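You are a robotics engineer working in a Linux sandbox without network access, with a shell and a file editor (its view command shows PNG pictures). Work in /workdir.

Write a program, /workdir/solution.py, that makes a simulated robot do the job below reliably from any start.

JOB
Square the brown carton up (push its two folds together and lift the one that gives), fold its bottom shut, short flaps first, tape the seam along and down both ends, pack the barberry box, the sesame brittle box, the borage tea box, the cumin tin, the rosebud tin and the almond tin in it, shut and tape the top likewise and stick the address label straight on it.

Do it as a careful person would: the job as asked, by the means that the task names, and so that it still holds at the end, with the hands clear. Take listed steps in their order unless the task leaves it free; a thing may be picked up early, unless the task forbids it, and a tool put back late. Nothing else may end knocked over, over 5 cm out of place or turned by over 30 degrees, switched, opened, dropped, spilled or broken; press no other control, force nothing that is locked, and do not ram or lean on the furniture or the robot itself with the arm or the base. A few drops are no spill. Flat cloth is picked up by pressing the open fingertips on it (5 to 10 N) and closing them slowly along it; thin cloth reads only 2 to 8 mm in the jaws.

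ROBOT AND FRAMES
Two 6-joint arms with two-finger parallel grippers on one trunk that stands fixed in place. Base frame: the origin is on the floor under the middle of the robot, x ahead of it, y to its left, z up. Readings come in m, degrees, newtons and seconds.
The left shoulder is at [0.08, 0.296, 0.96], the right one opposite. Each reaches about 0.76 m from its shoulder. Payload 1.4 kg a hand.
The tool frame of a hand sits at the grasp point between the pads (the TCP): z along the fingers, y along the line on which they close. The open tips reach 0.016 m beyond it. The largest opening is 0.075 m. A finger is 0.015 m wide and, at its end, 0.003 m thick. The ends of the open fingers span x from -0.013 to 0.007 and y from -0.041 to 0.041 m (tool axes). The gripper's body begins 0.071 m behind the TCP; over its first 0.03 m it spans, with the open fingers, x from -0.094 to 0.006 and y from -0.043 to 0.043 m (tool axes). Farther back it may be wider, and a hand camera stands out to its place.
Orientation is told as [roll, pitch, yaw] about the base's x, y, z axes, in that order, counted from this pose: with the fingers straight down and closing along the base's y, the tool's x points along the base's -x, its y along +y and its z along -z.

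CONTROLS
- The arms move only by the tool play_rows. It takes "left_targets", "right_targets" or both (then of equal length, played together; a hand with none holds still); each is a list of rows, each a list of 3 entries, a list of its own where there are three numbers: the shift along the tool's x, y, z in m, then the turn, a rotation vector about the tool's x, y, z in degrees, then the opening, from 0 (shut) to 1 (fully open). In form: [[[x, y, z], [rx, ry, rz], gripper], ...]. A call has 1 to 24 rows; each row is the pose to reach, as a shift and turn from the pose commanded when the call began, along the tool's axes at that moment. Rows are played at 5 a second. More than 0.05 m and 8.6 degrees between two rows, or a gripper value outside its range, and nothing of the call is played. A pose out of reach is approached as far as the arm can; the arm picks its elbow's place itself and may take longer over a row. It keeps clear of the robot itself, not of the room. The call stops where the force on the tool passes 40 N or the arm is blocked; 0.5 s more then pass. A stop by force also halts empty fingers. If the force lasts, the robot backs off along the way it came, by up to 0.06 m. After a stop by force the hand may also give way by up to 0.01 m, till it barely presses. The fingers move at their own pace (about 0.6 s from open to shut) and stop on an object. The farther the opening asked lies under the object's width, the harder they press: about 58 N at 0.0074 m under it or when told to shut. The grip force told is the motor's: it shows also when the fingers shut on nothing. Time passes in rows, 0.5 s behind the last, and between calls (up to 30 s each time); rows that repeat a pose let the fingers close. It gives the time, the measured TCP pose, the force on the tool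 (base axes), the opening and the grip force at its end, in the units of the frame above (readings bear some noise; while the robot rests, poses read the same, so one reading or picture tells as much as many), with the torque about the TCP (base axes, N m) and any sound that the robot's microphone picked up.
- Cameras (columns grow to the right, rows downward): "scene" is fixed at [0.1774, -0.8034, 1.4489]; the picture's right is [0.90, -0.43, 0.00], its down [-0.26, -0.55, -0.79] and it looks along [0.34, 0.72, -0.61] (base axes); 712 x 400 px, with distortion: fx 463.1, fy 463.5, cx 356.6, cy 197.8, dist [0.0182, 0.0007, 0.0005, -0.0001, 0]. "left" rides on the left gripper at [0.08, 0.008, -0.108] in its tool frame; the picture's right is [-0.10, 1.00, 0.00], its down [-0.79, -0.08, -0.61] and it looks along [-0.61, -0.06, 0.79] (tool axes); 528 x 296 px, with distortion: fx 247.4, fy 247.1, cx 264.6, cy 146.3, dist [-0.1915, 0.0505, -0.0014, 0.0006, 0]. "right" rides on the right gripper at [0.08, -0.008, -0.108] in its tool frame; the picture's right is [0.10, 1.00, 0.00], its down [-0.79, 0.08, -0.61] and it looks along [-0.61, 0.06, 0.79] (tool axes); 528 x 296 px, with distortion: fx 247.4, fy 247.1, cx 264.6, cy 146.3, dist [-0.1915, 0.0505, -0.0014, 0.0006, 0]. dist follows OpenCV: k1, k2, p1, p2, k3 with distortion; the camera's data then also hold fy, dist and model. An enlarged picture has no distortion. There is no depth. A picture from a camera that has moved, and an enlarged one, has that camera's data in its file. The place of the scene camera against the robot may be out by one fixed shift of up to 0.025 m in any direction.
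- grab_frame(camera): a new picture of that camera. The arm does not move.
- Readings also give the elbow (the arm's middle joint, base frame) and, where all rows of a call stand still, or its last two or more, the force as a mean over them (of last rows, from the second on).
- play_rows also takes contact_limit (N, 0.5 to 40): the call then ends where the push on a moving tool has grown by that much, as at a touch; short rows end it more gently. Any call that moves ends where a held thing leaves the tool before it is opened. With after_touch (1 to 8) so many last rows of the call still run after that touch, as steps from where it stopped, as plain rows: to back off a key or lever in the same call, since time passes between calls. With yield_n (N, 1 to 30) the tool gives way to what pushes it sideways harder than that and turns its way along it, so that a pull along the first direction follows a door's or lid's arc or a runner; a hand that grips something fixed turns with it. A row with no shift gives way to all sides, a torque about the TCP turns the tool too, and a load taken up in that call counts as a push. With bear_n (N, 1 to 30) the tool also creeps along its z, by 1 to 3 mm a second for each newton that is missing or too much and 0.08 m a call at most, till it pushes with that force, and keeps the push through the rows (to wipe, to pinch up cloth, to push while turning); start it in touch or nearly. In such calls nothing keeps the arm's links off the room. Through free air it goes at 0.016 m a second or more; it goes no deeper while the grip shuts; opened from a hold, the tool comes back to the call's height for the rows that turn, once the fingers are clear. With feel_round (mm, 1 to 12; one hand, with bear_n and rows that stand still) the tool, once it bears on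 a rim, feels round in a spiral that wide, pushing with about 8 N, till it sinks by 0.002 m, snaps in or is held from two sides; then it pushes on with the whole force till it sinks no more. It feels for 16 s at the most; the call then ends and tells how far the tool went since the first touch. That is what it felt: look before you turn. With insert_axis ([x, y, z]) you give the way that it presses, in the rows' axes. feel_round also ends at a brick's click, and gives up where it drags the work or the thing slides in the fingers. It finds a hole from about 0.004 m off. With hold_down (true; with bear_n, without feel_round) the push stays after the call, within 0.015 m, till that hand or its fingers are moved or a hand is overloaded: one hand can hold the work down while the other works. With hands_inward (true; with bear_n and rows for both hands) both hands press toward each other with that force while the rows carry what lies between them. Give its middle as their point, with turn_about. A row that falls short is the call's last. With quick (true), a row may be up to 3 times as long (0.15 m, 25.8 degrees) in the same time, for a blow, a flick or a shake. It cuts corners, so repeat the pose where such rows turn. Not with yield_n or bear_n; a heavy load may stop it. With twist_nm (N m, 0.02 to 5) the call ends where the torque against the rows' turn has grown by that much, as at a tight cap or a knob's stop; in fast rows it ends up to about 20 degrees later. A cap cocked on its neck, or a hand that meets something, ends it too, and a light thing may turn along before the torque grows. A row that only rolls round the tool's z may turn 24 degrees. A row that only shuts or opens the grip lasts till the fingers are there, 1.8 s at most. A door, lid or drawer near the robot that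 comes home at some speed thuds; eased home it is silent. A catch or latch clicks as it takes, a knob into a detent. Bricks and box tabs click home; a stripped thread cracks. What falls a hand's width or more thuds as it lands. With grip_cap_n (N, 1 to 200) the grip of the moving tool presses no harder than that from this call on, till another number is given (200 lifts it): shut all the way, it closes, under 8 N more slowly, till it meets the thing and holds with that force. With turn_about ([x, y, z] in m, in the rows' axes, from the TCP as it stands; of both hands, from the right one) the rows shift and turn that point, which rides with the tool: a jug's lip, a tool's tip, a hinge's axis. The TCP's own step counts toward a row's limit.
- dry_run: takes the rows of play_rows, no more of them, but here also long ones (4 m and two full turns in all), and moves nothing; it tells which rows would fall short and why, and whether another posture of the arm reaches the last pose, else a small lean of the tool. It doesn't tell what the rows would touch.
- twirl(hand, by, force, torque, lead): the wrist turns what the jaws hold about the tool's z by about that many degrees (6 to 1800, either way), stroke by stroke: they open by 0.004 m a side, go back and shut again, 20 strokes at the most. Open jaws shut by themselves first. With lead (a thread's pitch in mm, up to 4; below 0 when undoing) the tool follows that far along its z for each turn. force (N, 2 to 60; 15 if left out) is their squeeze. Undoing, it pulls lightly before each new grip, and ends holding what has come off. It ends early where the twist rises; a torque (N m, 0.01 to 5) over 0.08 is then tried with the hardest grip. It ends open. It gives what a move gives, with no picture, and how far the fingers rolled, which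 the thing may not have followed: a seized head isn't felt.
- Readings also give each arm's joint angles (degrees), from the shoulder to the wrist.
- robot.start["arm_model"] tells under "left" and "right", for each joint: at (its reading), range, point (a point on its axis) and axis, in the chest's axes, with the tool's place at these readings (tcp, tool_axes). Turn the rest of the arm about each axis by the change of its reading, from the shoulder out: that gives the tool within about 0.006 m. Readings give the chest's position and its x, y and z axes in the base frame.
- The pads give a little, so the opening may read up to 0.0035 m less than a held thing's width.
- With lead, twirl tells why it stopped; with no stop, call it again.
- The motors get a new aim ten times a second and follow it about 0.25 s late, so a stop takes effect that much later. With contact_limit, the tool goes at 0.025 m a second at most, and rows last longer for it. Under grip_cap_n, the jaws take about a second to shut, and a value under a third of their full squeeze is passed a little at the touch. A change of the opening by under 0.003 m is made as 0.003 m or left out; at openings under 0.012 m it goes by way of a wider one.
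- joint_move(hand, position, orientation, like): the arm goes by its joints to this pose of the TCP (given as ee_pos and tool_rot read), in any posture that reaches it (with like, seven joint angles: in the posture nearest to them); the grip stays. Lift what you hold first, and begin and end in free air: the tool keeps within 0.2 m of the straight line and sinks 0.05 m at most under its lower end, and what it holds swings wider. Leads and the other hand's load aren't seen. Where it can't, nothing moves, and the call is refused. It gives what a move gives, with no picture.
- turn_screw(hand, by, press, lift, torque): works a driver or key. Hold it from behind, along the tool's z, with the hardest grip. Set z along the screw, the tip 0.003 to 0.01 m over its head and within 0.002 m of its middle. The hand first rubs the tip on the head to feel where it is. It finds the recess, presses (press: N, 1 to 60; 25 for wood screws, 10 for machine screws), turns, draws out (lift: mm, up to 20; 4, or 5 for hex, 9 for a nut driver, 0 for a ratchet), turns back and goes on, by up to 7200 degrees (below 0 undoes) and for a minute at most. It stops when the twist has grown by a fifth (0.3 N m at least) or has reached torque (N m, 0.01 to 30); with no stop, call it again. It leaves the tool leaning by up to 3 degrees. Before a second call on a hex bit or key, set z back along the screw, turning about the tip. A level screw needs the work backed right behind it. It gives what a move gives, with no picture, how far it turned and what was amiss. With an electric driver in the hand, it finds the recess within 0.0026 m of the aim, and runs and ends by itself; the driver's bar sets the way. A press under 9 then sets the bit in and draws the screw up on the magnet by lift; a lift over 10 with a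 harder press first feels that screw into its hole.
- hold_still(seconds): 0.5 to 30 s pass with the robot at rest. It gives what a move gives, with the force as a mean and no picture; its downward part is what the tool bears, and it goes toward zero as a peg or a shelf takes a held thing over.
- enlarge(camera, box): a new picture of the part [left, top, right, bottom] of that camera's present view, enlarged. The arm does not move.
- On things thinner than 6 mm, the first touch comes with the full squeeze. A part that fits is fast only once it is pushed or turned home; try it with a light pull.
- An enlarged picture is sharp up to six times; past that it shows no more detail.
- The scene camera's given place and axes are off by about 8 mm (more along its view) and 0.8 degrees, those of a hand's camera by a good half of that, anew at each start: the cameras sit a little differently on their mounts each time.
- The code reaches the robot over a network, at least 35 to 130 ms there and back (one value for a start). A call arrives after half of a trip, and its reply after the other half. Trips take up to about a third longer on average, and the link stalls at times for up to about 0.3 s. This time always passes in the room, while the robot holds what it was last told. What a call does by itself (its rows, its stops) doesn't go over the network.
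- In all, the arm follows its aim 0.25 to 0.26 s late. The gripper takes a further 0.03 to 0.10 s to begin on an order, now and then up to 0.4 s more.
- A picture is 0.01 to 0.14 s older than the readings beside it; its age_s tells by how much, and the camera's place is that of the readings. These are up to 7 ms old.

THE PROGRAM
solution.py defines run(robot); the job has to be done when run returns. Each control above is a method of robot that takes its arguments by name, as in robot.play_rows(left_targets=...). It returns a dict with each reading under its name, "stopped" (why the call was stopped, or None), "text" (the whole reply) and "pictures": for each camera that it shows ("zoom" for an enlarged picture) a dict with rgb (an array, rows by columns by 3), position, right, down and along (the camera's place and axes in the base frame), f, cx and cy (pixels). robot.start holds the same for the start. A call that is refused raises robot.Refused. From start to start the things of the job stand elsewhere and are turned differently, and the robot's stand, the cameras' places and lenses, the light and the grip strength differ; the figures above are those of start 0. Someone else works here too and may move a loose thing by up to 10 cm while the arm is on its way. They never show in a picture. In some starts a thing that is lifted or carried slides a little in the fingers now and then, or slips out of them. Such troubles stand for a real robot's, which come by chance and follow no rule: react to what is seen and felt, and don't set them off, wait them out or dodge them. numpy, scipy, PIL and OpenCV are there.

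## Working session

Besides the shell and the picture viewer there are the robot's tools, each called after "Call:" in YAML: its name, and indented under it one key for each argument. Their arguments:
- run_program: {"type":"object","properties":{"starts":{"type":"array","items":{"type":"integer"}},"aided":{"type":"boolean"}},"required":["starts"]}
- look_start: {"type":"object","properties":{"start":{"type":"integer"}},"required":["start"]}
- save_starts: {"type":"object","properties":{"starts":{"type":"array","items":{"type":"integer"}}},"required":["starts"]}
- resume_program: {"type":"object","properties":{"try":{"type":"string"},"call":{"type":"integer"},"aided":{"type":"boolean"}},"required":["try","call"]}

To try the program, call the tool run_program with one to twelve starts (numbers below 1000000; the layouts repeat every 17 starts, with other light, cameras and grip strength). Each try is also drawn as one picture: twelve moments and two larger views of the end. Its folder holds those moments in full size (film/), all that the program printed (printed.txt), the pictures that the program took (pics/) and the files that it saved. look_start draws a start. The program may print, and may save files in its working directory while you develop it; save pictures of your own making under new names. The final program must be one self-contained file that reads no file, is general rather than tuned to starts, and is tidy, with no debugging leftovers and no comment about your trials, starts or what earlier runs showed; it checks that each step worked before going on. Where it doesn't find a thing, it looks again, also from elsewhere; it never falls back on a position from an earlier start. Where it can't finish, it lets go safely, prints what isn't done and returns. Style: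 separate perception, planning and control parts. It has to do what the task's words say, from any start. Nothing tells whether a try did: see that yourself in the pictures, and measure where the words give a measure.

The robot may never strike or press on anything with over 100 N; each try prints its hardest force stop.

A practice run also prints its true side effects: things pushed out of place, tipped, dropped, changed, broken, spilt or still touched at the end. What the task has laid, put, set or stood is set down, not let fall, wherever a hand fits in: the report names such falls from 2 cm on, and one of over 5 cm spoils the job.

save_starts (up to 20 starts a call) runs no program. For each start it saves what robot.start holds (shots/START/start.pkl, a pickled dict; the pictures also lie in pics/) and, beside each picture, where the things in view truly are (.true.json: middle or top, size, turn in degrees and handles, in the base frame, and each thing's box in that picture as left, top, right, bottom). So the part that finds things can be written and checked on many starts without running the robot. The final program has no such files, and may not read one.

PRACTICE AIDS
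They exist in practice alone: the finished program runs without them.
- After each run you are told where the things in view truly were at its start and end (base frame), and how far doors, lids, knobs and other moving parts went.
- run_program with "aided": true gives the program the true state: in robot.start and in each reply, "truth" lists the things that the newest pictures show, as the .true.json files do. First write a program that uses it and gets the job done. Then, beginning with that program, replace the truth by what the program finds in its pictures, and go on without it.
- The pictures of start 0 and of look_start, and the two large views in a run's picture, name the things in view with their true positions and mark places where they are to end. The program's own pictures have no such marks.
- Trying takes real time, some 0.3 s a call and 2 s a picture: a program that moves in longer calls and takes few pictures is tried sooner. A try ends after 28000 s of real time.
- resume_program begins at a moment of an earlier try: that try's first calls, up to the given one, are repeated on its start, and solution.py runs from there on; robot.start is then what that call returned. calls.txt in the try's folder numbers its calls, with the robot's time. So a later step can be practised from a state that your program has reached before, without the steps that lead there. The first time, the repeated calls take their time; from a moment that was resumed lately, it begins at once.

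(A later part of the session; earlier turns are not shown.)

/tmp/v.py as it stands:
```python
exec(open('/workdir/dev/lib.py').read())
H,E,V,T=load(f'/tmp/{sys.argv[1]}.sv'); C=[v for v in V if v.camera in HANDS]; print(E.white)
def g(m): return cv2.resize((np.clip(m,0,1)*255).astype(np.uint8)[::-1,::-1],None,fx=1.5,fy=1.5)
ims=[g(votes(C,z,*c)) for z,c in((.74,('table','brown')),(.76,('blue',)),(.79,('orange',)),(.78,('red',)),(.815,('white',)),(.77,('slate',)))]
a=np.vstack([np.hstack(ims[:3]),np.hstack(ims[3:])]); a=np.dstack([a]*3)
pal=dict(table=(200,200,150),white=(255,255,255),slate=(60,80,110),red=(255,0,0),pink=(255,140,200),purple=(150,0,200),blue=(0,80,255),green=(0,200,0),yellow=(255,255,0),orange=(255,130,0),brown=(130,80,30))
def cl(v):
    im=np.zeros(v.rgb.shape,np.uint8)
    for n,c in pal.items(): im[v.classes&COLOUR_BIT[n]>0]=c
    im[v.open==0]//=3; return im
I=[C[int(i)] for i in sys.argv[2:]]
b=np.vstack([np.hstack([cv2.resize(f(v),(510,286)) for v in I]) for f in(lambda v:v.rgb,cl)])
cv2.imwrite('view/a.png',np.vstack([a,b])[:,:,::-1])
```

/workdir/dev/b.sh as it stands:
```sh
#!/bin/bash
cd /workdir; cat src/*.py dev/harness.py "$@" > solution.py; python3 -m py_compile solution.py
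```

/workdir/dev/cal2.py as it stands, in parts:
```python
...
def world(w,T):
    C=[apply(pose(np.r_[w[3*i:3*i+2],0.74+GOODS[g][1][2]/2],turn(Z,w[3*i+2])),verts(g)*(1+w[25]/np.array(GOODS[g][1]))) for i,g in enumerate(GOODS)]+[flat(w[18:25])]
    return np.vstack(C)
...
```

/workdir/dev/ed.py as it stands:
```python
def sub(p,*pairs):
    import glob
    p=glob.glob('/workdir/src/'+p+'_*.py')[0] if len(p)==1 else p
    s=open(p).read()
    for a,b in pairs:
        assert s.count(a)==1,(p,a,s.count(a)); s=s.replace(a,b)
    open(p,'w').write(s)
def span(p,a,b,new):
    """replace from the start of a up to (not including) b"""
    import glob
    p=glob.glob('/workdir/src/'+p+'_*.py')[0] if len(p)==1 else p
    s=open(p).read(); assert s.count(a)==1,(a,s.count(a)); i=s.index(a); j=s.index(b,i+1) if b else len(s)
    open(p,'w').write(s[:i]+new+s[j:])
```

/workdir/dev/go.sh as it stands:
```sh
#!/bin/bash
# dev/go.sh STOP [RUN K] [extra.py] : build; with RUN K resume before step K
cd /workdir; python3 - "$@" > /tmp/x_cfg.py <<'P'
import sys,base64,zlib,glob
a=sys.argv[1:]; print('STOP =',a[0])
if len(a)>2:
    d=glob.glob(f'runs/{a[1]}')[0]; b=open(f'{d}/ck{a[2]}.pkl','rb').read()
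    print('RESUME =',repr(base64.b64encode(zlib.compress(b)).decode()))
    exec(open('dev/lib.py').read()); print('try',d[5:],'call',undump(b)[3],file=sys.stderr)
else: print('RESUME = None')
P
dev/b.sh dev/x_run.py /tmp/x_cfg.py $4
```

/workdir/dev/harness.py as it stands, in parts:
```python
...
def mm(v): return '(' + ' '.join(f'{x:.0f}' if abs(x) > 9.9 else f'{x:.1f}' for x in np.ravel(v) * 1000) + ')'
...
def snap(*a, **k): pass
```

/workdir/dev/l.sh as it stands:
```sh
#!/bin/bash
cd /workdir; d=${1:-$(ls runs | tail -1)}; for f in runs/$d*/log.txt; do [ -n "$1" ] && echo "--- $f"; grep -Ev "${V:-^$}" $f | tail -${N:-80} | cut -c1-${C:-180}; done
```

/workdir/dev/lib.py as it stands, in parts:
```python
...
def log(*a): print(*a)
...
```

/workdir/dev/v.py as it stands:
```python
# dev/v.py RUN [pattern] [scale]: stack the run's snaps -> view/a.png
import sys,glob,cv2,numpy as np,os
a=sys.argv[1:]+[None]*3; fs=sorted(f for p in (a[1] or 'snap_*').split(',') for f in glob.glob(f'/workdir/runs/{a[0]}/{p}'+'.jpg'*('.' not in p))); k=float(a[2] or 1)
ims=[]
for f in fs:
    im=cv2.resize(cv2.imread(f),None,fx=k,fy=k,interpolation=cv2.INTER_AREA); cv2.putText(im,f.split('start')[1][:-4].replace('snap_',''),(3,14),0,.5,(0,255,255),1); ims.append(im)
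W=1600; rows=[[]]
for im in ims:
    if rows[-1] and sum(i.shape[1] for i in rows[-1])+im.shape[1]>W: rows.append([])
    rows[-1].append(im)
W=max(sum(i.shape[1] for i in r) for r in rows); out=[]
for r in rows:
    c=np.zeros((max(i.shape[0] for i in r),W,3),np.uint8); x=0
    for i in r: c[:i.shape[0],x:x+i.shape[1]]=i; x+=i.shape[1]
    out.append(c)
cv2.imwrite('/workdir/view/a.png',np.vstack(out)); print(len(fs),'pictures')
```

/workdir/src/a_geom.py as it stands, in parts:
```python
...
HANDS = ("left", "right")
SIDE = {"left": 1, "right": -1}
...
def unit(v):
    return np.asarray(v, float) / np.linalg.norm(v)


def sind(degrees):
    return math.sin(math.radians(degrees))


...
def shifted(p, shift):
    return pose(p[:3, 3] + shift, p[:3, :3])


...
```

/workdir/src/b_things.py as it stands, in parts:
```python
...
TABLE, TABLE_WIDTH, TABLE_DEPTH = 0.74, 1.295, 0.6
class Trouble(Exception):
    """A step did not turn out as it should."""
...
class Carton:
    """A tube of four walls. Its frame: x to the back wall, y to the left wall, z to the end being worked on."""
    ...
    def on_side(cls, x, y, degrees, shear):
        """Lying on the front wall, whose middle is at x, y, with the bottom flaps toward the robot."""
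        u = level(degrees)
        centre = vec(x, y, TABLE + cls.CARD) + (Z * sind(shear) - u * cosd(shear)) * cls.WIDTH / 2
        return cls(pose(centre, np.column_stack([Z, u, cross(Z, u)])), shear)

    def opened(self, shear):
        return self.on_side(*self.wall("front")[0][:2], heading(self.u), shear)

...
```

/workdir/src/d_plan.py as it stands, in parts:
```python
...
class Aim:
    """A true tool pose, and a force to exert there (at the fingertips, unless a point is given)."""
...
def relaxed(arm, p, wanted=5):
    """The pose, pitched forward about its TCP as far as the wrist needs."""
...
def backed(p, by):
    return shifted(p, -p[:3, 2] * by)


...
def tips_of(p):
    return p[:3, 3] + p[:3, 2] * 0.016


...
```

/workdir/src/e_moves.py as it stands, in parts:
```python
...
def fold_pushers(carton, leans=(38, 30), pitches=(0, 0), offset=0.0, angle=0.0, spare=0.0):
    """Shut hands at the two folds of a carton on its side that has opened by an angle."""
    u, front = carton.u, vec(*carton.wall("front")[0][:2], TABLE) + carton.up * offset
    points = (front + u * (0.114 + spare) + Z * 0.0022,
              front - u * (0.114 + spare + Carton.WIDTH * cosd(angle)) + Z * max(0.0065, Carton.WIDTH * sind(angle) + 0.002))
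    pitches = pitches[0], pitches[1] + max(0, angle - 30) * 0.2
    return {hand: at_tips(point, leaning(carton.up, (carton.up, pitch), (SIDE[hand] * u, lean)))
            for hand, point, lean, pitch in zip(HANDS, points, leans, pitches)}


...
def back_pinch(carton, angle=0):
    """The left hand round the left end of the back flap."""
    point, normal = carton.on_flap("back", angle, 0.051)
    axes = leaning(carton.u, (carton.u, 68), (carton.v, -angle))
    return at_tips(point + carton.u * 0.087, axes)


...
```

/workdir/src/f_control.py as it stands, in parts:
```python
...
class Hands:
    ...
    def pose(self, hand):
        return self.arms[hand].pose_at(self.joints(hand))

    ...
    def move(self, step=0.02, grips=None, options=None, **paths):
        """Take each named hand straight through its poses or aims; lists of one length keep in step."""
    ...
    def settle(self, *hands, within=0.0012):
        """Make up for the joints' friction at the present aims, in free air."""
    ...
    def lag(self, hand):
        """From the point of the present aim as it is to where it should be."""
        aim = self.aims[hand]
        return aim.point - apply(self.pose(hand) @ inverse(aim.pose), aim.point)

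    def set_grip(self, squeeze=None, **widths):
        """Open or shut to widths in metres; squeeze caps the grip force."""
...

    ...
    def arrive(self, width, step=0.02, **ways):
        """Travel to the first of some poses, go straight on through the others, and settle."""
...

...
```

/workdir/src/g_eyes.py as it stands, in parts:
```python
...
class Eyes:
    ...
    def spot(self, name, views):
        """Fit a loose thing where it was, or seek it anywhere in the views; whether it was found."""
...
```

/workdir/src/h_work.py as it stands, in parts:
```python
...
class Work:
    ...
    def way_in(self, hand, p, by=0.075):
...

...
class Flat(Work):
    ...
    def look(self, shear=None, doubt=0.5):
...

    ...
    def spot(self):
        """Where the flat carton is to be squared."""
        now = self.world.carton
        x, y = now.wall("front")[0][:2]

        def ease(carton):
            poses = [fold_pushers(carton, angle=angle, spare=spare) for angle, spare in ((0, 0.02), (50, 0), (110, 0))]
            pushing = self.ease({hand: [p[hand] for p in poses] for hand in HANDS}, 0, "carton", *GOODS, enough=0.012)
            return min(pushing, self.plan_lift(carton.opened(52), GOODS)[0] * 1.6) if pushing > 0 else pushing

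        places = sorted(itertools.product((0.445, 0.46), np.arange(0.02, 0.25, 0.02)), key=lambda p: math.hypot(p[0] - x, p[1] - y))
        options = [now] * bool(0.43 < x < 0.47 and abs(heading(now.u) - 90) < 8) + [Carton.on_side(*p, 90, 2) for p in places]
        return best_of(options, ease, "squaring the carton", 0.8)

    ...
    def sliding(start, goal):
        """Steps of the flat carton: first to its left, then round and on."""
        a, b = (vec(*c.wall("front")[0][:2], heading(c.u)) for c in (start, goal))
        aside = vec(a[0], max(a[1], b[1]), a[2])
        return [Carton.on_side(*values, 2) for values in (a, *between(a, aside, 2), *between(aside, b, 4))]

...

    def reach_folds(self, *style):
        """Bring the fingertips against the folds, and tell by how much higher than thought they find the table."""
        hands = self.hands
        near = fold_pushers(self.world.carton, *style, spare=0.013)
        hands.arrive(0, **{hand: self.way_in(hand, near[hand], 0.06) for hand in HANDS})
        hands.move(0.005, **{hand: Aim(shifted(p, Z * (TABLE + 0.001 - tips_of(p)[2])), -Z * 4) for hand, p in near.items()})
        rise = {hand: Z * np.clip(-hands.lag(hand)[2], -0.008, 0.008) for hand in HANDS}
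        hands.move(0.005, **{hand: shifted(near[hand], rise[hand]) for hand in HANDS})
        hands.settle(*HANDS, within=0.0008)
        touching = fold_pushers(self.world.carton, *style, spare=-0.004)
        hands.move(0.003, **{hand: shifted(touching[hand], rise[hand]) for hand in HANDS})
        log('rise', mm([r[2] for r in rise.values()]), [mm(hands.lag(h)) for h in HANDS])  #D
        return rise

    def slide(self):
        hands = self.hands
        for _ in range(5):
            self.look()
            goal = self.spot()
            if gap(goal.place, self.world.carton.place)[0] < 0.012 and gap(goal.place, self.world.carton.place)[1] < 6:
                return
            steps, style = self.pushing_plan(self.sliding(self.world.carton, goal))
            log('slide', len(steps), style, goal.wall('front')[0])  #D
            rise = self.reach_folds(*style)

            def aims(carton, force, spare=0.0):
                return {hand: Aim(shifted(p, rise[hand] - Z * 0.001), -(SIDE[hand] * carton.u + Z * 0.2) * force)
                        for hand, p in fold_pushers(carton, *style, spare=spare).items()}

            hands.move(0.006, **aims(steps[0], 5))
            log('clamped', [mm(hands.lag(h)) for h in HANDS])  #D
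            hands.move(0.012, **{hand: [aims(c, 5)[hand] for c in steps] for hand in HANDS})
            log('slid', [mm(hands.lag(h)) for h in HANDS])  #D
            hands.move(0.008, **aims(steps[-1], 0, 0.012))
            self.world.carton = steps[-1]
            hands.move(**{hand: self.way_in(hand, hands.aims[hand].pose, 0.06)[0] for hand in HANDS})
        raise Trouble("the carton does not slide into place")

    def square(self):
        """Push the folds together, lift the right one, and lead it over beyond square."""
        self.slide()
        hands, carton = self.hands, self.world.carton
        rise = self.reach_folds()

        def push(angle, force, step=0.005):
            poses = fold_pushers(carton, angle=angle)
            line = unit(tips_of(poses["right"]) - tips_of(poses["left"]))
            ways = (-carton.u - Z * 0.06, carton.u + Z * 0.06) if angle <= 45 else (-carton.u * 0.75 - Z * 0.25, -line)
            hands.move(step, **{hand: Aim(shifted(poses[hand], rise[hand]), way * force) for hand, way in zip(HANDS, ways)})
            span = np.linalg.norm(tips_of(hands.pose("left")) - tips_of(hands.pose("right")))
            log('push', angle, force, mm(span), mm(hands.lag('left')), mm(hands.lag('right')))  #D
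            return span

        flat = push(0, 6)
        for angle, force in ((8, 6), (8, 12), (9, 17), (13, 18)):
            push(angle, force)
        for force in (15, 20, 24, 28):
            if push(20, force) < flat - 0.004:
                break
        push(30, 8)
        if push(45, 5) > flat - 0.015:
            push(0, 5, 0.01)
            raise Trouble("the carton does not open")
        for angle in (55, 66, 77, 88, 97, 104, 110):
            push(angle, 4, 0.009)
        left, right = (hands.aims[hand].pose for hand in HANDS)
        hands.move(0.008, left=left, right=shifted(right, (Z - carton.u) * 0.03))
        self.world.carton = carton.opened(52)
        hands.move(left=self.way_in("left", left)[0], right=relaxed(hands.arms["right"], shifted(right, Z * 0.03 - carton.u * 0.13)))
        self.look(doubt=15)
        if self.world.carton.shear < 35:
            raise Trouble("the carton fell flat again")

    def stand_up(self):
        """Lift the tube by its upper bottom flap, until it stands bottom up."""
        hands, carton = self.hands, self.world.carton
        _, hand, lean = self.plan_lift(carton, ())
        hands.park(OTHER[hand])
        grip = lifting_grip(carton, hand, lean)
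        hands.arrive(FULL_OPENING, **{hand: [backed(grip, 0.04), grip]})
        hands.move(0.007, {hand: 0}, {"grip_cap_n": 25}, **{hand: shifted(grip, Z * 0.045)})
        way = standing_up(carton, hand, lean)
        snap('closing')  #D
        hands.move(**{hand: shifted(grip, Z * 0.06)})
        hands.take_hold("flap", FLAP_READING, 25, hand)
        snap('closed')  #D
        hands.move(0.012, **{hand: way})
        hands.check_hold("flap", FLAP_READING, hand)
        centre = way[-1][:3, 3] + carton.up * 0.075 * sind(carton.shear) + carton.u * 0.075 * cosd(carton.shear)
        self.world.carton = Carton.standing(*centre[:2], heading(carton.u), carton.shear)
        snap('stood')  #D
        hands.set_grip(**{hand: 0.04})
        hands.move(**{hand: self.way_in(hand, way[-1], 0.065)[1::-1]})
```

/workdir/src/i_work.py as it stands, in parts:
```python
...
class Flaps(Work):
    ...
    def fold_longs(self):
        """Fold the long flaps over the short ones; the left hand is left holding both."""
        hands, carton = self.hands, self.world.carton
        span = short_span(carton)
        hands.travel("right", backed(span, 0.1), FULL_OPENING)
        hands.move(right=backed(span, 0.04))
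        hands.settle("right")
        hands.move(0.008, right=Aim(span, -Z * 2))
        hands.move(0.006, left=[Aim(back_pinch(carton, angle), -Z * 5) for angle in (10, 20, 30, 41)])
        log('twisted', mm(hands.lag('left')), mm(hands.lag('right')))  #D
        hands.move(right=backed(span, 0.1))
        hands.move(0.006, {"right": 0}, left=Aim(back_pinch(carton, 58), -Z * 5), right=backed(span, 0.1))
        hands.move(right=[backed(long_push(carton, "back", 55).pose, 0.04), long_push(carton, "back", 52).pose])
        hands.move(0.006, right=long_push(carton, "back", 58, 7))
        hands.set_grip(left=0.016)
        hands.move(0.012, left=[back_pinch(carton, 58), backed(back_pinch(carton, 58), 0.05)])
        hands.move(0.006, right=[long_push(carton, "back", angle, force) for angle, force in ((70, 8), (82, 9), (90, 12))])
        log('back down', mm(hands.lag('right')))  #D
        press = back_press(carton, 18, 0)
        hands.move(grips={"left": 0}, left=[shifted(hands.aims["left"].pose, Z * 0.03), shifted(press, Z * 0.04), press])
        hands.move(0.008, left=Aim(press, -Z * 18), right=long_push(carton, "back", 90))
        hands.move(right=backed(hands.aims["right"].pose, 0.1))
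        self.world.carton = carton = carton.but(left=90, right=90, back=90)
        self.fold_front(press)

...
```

```bash
cd /workdir; python3 - <<'E'
exec(open('dev/ed.py').read())
sub('e',("Z * max(0.0065, Carton.WIDTH * sind(angle) + 0.002))","Z * Carton.WIDTH * sind(angle))"),
 ("    points = (front + u * (0.114 + spare)","    angle = max(angle, carton.shear if carton.shear > 3.5 else 2)\n    points = (front + u * (0.114 + spare)"))
span('h',"    def reach_folds(","    def slide(",'''    def reach_folds(self, *style, higher=0.0):
        """Bring the fingertips against the folds; tells how to shift them for the table's height as it was felt."""
        hands = self.hands

        def poses(spare, rise):
            return {hand: shifted(p, rise[hand]) for hand, p in fold_pushers(self.world.carton, *style, spare=spare).items()}

        near = fold_pushers(self.world.carton, *style, spare=0.013)
        hands.arrive(0, **{hand: self.way_in(hand, near[hand], 0.06) for hand in HANDS})
        hands.move(0.005, **{hand: Aim(shifted(p, Z * (TABLE + 0.001 - tips_of(p)[2])), -Z * 4) for hand, p in near.items()})
        rise = {hand: Z * (np.clip(-hands.lag(hand)[2], -0.008, 0.008) + higher * (hand == "right")) for hand in HANDS}
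        hands.move(0.005, **poses(0.013, rise))
        hands.move(0.004, **poses(0.002, rise))
        hands.settle(*HANDS, within=0.001)
        hands.move(0.003, **poses(-0.004, rise))
        log('rise', mm([r[2] for r in rise.values()]), [mm(hands.lag(h)) for h in HANDS])  #D
        return rise

    def leave_folds(self):
        hands, u = self.hands, self.world.carton.u
        hands.move(0.008, **{hand: shifted(hands.pose(hand), SIDE[hand] * u * 0.006 + Z * 0.004) for hand in HANDS})
        hands.move(**{hand: self.way_in(hand, hands.aims[hand].pose, 0.06)[0] for hand in HANDS})

''')
sub('h',("""            hands.move(0.008, **aims(steps[-1], 0, 0.012))
            self.world.carton = steps[-1]
            hands.move(**{hand: self.way_in(hand, hands.aims[hand].pose, 0.06)[0] for hand in HANDS})
""","""            self.world.carton = steps[-1]
            self.leave_folds()
"""),("            self.look()\n            goal = self.spot()","            self.look(doubt=2)\n            goal = self.spot()"),
("[Carton.on_side(*p, 90, 2) for p in places]","[Carton.on_side(*p, 90, now.shear) for p in places]"),("Carton.on_side(*values, 2) for values in (a,","Carton.on_side(*values, start.shear) for values in (a,"))
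span('h',"    def square(self):","    def stand_up(",'''    def square(self):
        """The right fold gives only to a push on its very crease: the fingertip's height is corrected by each failure."""
        higher = 0.0
        for _ in range(6):
            self.slide()
            correction = self.push_folds(higher)
            higher += correction
            if not correction:
                self.look(doubt=15)
                if self.world.carton.shear > 35:
                    return
        raise Trouble("the carton does not open")

    def push_folds(self, higher):
        """Push the folds together, lift the right one and lead it over beyond square; else tell how to change the height."""
        hands, carton = self.hands, self.world.carton
        rise = self.reach_folds(higher=higher)

        def push(angle, force, lift=0.06, step=0.005):
            """Tells how much closer the fingertips are than the folds would be at this angle."""
            poses = fold_pushers(carton, angle=angle)
            line = unit(tips_of(poses["right"]) - tips_of(poses["left"]))
            ways = (-carton.u - Z * 0.1, carton.u + Z * lift) if angle <= 45 else (-carton.u * 0.75 - Z * 0.25, -line)
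            hands.move(step, **{hand: Aim(shifted(poses[hand], rise[hand]), way * force) for hand, way in zip(HANDS, ways)})
            closer = (hands.lag("right") - hands.lag("left")) @ line
            log('push', angle, force, mm(closer), mm(hands.lag('left')), mm(hands.lag('right')))  #D
            return closer - force * 0.00025

        flat = push(0, 5, -0.15)
        for angle, force in ((8, 6), (8, 12), (10, 17), (13, 19), (24, 17), (24, 22), (24, 27)):
            closer = flat if flat > 0.015 else push(angle, force, 0.06 * (force > 6))
            if closer > 0.018 or flat > 0.015 or (angle == 24 and closer > flat - 0.003):
                break
        slipped = max(flat + 0.003, closer) > 0.018
        if slipped or closer < flat - 0.003:
            push(0, 4, 0, 0.01)
            self.leave_folds()
            return -0.0015 if slipped else 0.0012
        for angle, force in ((32, 8), (45, 5), (55, 4), (66, 4), (77, 4), (88, 4), (97, 4), (104, 4), (110, 4)):
            push(angle, force, step=0.008)
        left, right = (hands.aims[hand].pose for hand in HANDS)
        hands.move(0.008, left=left, right=shifted(right, (Z - carton.u) * 0.03))
        self.world.carton = carton.opened(52)
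        hands.move(left=self.way_in("left", left)[0], right=relaxed(hands.arms["right"], shifted(right, Z * 0.03 - carton.u * 0.13)))
        return 0

''')
E
dev/go.sh 8 065_start13 3
```

```text
try 065_start13 call 123
```

Call:
resume_program:
  try: "065_start13"
  call: 123
  aided: true

```text
start 13: the program ran to its end; ended at 533 s after 173 calls; force stops 0; side effects: pc carton back bottom is still touched; pc carton front bottom is still touched; picture: runs/070_start13/film.png
truly, at the start (base frame, m): brown carton middle [0.398, 0.084, 0.742], turned -90.0 degrees; barberry box middle [0.627, 0.404, 0.758], turned -34.0 degrees; brown carton inside top [0.353, 0.084, 0.818], turned -90.0 degrees; sesame brittle box middle [0.387, 0.292, 0.755], turned 38.0 degrees; borage tea box middle [0.587, 0.266, 0.76], turned -62.0 degrees; cumin tin middle [0.424, 0.397, 0.759], turned -56.0 degrees; rosebud tin middle [0.282, 0.316, 0.76], turned 137.0 degrees; almond tin middle [0.305, 0.409, 0.76], turned -60.0 degrees; address label middle [0.558, -0.449, 0.815], turned -81.0 degrees; brown carton back bottom flap middle [0.308, -0.065, 0.751], turned to 0.0 degrees (shut 90.0, open 0.0); brown carton right bottom flap middle [0.311, -0.1, 0.744], turned to -0.0 degrees (shut 90.0, open 0.0); brown carton front bottom flap middle [0.309, 0.085, 0.742], turned to 0.0 degrees (shut 90.0, open 0.0); brown carton left bottom flap middle [0.313, 0.12, 0.748], turned to 0.0 degrees (shut 90.0, open 0.0); brown carton back wall middle [0.397, -0.066, 0.751], turned to 178.0 degrees (shut 90.0, open 0.0); brown carton right wall middle [0.396, -0.101, 0.744], turned to 2.0 degrees (shut 90.0, open 0.0); brown carton left wall middle [0.398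, 0.119, 0.748], turned to 2.0 degrees (shut 90.0, open 0.0)
truly, at the end (base frame, m): brown carton middle [0.36, -0.084, 0.898], turned -52.0 degrees; barberry box middle [0.355, 0.523, 0.758], turned -54.0 degrees; borage tea box middle [0.587, 0.266, 0.76], turned -62.0 degrees; rosebud tin middle [0.282, 0.316, 0.76], turned 137.0 degrees; almond tin middle [0.305, 0.409, 0.76], turned -60.0 degrees; address label middle [0.558, -0.449, 0.815], turned -81.0 degrees; brown carton left bottom flap middle [0.384, 0.024, 0.927], turned to 84.0 degrees (shut 90.0, open 0.0); brown carton back bottom flap middle [0.476, -0.002, 0.939], turned to 45.1 degrees (shut 90.0, open 0.0); brown carton left wall middle [0.351, 0.047, 0.877], turned to 87.4 degrees (shut 90.0, open 0.0); brown carton front bottom flap middle [0.377, -0.07, 0.984], turned to -2.0 degrees (shut 90.0, open 0.0); brown carton left top flap middle [0.333, 0.033, 0.796], turned to -1.3 degrees (shut 90.0, open 0.0); brown carton back wall middle [0.48, 0.001, 0.857], turned to 92.6 degrees (shut 90.0, open 0.0); brown carton right bottom flap middle [0.477, -0.091, 0.923], turned to 88.6 degrees (shut 90.0, open 0.0); brown carton right wall middle [0.489, -0.13, 0.877], turned to 87.4 degrees (shut 90.0, open 0.0); brown carton back top flap middle [0.455, -0.018, 0.774], turned to 12.1 degrees (shut 90.0, open 0.0); brown carton front top flap middle [0.341, -0.099, 0.812], turned to 1.3 degrees (shut 90.0, open 0.0)
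truly, parts that move: brown carton back bottom flap turns from 90 (shut) to 0 (open) degrees: 0 at the start, -10.2 to 57 on the way, 45.1 at the end; brown carton right bottom flap turns from 90 (shut) to 0 (open) degrees: -0 at the start, -0.7 to 145.4 on the way, 88.6 at the end; brown carton front bottom flap turns from 90 (shut) to 0 (open) degrees: 0 at the start, -2 to 0.3 on the way, -2 at the end; brown carton left bottom flap turns from 90 (shut) to 0 (open) degrees: 0 at the start, -0.4 to 147.9 on the way, 84 at the end; brown carton back wall turns from 90 (shut) to 0 (open) degrees: 178 at the start, 62.4 to 178 on the way, 92.6 at the end; brown carton right wall turns from 90 (shut) to 0 (open) degrees: 2 at the start, 2 to 117.6 on the way, 87.4 at the end; brown carton left wall turns from 90 (shut) to 0 (open) degrees: 2 at the start, 2 to 117.6 on the way, 87.4 at the end; brown carton left top flap turns from 90 (shut) to 0 (open) degrees: 0 at the start, -1.4 to 2.6 on the way, -1.3 at the end
```

```bash
cd /workdir; V='push (3|4|5|6|7|88|9|104)' N=60 dev/l.sh; python3 dev/v.py '070*' 'snap_*' .75
```

```text
[123] == 3 square the carton t=200
[131] FIT (407 83) [89.4  1.8] moved (-0.1 0.2) n572 s1.00 
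[131] slide 7 ((38, 38), (0, 0), 0) [0.445 0.08  0.742]
[144] rise (-0.4 0.1) ['(0.6 -1.2 0.8)', '(-1.1 1.4 -0.4)']
[145] clamped ['(-0.4 3.0 -0.6)', '(-1.3 -2.9 -0.9)']
[146] slid ['(1.0 1.2 -0.6)', '(-0.3 -4.7 -2.4)']
[156] FIT (444 82) [89.1  1.8] moved (-1.4 2.5) n555 s0.99 
[169] rise (-0.2 -0.1) ['(0.4 -1.7 0.5)', '(-0.8 1.9 -0.0)']
[170] push 0 5 (5.8) (0.6 3.0 -0.4) (-2.5 -2.8 -1.9)
[171] push 8 6 (5.3) (0.8 3.0 -0.3) (-1.7 -2.2 1.5)
[172] push 8 12 (6.4) (0.9 3.0 0.0) (-0.7 -3.5 -3.2)
[173] push 10 17 (7.1) (-0.6 3.5 0.2) (-0.8 -3.8 -4.3)
[174] push 13 19 (7.7) (-0.4 3.6 0.4) (-1.2 -4.7 -6.4)
[175] push 24 17 (12) (0.1 2.9 0.8) (-1.3 -13 -19)
[184] push 110 4 (-1.6) (0.9 1.4 1.4) (2.4 0.4 -2.5)
[194] FIT (446 83) [88.3 54.6] moved (2.6 0.8) n552 s0.96 err (9.3 0.2 0.0) 0.3d
[194] == 4 stand the carton up t=336
[209] == 5 fold the short bottom flaps t=373
[220] FIT (407 49) [88.  49.7  1.7 -0.6 -0.4  0.5] moved (5.7 8.2) n468 s0.96 err (11 0.7 0.5) 0.0d
[231] FIT (431 1.4) [94.8 88.2  1.7 -0.6 -0.4  0.5] moved (1.0 1.4) n408 s0.98 err (10 2.3 -0.5) -0.2d
[231] shear 88.188 [0.431 0.001 0.866] 94.804
[235] FIT (431 1.2) [94.2 89.   1.7 -0.6 -0.4  0.4] moved (-0.2 -0.2) n405 s0.98 err (10 2.8 -0.5) -0.8d
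[235] shear 89.023 [0.431 0.001 0.866] 94.217
[236] fold left 12 (1.6 -1.0 3.5) (-2.3 0.3 1.6)
[237] fold left 18 (1.3 -0.5 2.7) (-2.0 -0.0 1.7)
[238] fold left 75 (3.3 -1.6 8.6) (-1.6 0.0 1.5)
[239] fold left 105 (2.7 -9.1 10) (-3.2 2.4 1.5)
[240] fold left 135 (4.0 -4.4 1.7) (-3.8 3.5 1.3)
[241] fold left 35 (-1.5 0.7 6.9) (-2.6 1.6 1.5)
[249] fold right 12 (-2.0 7.6 1.7) (3.0 2.1 -0.2)
[250] fold right 18 (0.3 7.0 0.6) (3.3 3.7 -0.0)
[251] fold right 75 (-0.5 6.5 3.5) (3.9 3.2 0.4)
[252] fold right 105 (-2.8 13 7.3) (3.1 2.4 -0.1)
[253] fold right 135 (-0.4 9.2 -0.5) (3.2 2.2 0.1)
[254] fold right 35 (-2.0 3.0 3.8) (3.3 2.3 -0.1)
[263] FIT (456 -0.3) [149.1  87.4  75.   75.   -0.4   0.5] moved (0.9 -0.3) n460 s0.91 err (9.4 0.5 -0.5) 0.1d
[263] == 6 fold the long bottom flaps t=477
[270] twisted (1.9 -0.2 -2.3) (3.2 5.5 -1.7)
[277] back down (26 21 52)
[284] front 0 0.0 (0.5) (0.5 0.2 -1.3)
[285] front 8 3 (-5.9) (-4.8 -4.6 -3.5)
[286] front 16 3.5 (-5.1) (-4.7 -4.6 -3.6)
[287] front 26 3.5 (-4.4) (-5.3 -4.3 -3.0)
[288] front 36 2.0 (0.7) (-5.6 -1.0 -6.4)
[289] front 48 2.3 (-3.2) (-4.1 -1.7 1.1)
[290] front 60 2.0 (3.2) (-8.5 -1.4 -6.9)
[291] front 72 3.1 (7.2) (-15 -3.6 -11)
[292] front 84 5.6 (10) (-18 -3.4 -12)
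[293] front 90 9.2 (15) (-21 -1.6 -15)
[293] FAIL 6 Trouble('the front flap does not go down') fold_longs:2216>fold_front:2230
4 pictures
```

```bash
cd /workdir; python3 - <<'E'
exec(open('dev/ed.py').read())
sub('h',("(97, 4), (104, 4), (110, 4)):","(97, 4), (107, 4)):"),("        snap('closing')  #D\n",""),("        snap('closed')  #D\n",""),("        snap('stood')  #D\n",""))
sub('i',("""mm(hands.lag('right')))  #D
        hands.move(right=backed(span, 0.1))""","""mm(hands.lag('right'))); snap('twisted', cams=HANDS)  #D
        hands.move(right=backed(span, 0.1))"""),
("""        hands.set_grip(left=0.016)
""","""        log('pushed', mm(hands.lag('left')), mm(hands.lag('right'))); snap('pushed', cams=HANDS)  #D
        hands.set_grip(left=0.016)
"""),
("""backed(back_pinch(carton, 58), 0.05)])
""","""backed(back_pinch(carton, 58), 0.05)])
        log('released', mm(hands.lag('left')), mm(hands.lag('right'))); snap('released', cams=HANDS)  #D
"""),("log('back down', mm(hands.lag('right')))  #D","log('back down', mm(hands.lag('right'))); 1/0  #D"))
E
dev/go.sh 8 070_start13 6
```

```text
try 070_start13 call 263
```

Call:
resume_program:
  try: "070_start13"
  call: 263

```text
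start 13: the program ran to its end; ended at 507 s after 26 calls; force stops 0; side effects: pc carton back is still touched; picture: runs/071_start13/film.png
truly, at the start (base frame, m): brown carton middle [0.398, 0.084, 0.742], turned -90.0 degrees; barberry box middle [0.627, 0.404, 0.758], turned -34.0 degrees; brown carton inside top [0.353, 0.084, 0.818], turned -90.0 degrees; sesame brittle box middle [0.387, 0.292, 0.755], turned 38.0 degrees; borage tea box middle [0.587, 0.266, 0.76], turned -62.0 degrees; cumin tin middle [0.424, 0.397, 0.759], turned -56.0 degrees; rosebud tin middle [0.282, 0.316, 0.76], turned 137.0 degrees; almond tin middle [0.305, 0.409, 0.76], turned -60.0 degrees; address label middle [0.558, -0.449, 0.815], turned -81.0 degrees; brown carton back bottom flap middle [0.308, -0.065, 0.751], turned to 0.0 degrees (shut 90.0, open 0.0); brown carton right bottom flap middle [0.311, -0.1, 0.744], turned to -0.0 degrees (shut 90.0, open 0.0); brown carton front bottom flap middle [0.309, 0.085, 0.742], turned to 0.0 degrees (shut 90.0, open 0.0); brown carton left bottom flap middle [0.313, 0.12, 0.748], turned to 0.0 degrees (shut 90.0, open 0.0); brown carton back wall middle [0.397, -0.066, 0.751], turned to 178.0 degrees (shut 90.0, open 0.0); brown carton right wall middle [0.396, -0.101, 0.744], turned to 2.0 degrees (shut 90.0, open 0.0); brown carton left wall middle [0.398, 0.119, 0.748], turned to 2.0 degrees (shut 90.0, open 0.0)
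truly, at the end (base frame, m): brown carton middle [0.322, -0.15, 0.866], turned -42.0 degrees; sesame brittle box middle [0.504, 0.5, 0.755], turned 114.0 degrees; cumin tin middle [0.424, 0.397, 0.759], turned -56.0 degrees; rosebud tin middle [0.282, 0.316, 0.76], turned 137.0 degrees; almond tin middle [0.305, 0.409, 0.76], turned -60.0 degrees; address label middle [0.558, -0.449, 0.815], turned -81.0 degrees; brown carton back wall middle [0.429, -0.039, 0.866], turned to 92.6 degrees (shut 90.0, open 0.0); brown carton back bottom flap middle [0.416, -0.054, 0.95], turned to 30.7 degrees (shut 90.0, open 0.0); brown carton back top flap middle [0.429, -0.039, 0.778], turned to -1.5 degrees (shut 90.0, open 0.0); brown carton right bottom flap middle [0.431, -0.142, 0.914], turned to 88.3 degrees (shut 90.0, open 0.0); brown carton left bottom flap middle [0.319, -0.047, 0.919], turned to 80.9 degrees (shut 90.0, open 0.0); brown carton left wall middle [0.292, -0.02, 0.866], turned to 87.4 degrees (shut 90.0, open 0.0); brown carton right wall middle [0.459, -0.169, 0.866], turned to 87.4 degrees (shut 90.0, open 0.0); brown carton left top flap middle [0.291, -0.02, 0.782], turned to -1.3 degrees (shut 90.0, open 0.0); brown carton right top flap middle [0.458, -0.169, 0.782], turned to 0.7 degrees (shut 90.0, open 0.0); brown carton front bottom flap middle [0.321, -0.151, 0.955], turned to -1.3 degrees (shut 90.0, open 0.0)
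truly, parts that move: brown carton back bottom flap turns from 90 (shut) to 0 (open) degrees: 0 at the start, -10.2 to 57 on the way, 30.7 at the end; brown carton right bottom flap turns from 90 (shut) to 0 (open) degrees: -0 at the start, -0.7 to 145.4 on the way, 88.3 at the end; brown carton front bottom flap turns from 90 (shut) to 0 (open) degrees: 0 at the start, -1.5 to 0.3 on the way, -1.3 at the end; brown carton left bottom flap turns from 90 (shut) to 0 (open) degrees: 0 at the start, -0.4 to 147.9 on the way, 80.9 at the end; brown carton back wall turns from 90 (shut) to 0 (open) degrees: 178 at the start, 62.4 to 178 on the way, 92.6 at the end; brown carton right wall turns from 90 (shut) to 0 (open) degrees: 2 at the start, 2 to 117.6 on the way, 87.4 at the end; brown carton left wall turns from 90 (shut) to 0 (open) degrees: 2 at the start, 2 to 117.6 on the way, 87.4 at the end; brown carton left top flap turns from 90 (shut) to 0 (open) degrees: 0 at the start, -1.4 to 2.6 on the way, -1.3 at the end
```

```bash
cd /workdir; dev/l.sh; python3 dev/v.py '071*' 'snap_*' .9
```

```text
[263] == 6 fold the long bottom flaps t=477
[270] twisted (1.6 -0.4 -2.5) (4.2 4.6 -2.3)
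[277] pushed (1.5 2.2 -1.9) (-2.0 -1.9 -0.8)
[282] released (0.3 1.0 -3.1) (20 17 19)
[286] back down (28 20 51)
[286] FAIL 6 ZeroDivisionError('division by zero') fold_longs:2209
4 pictures
```

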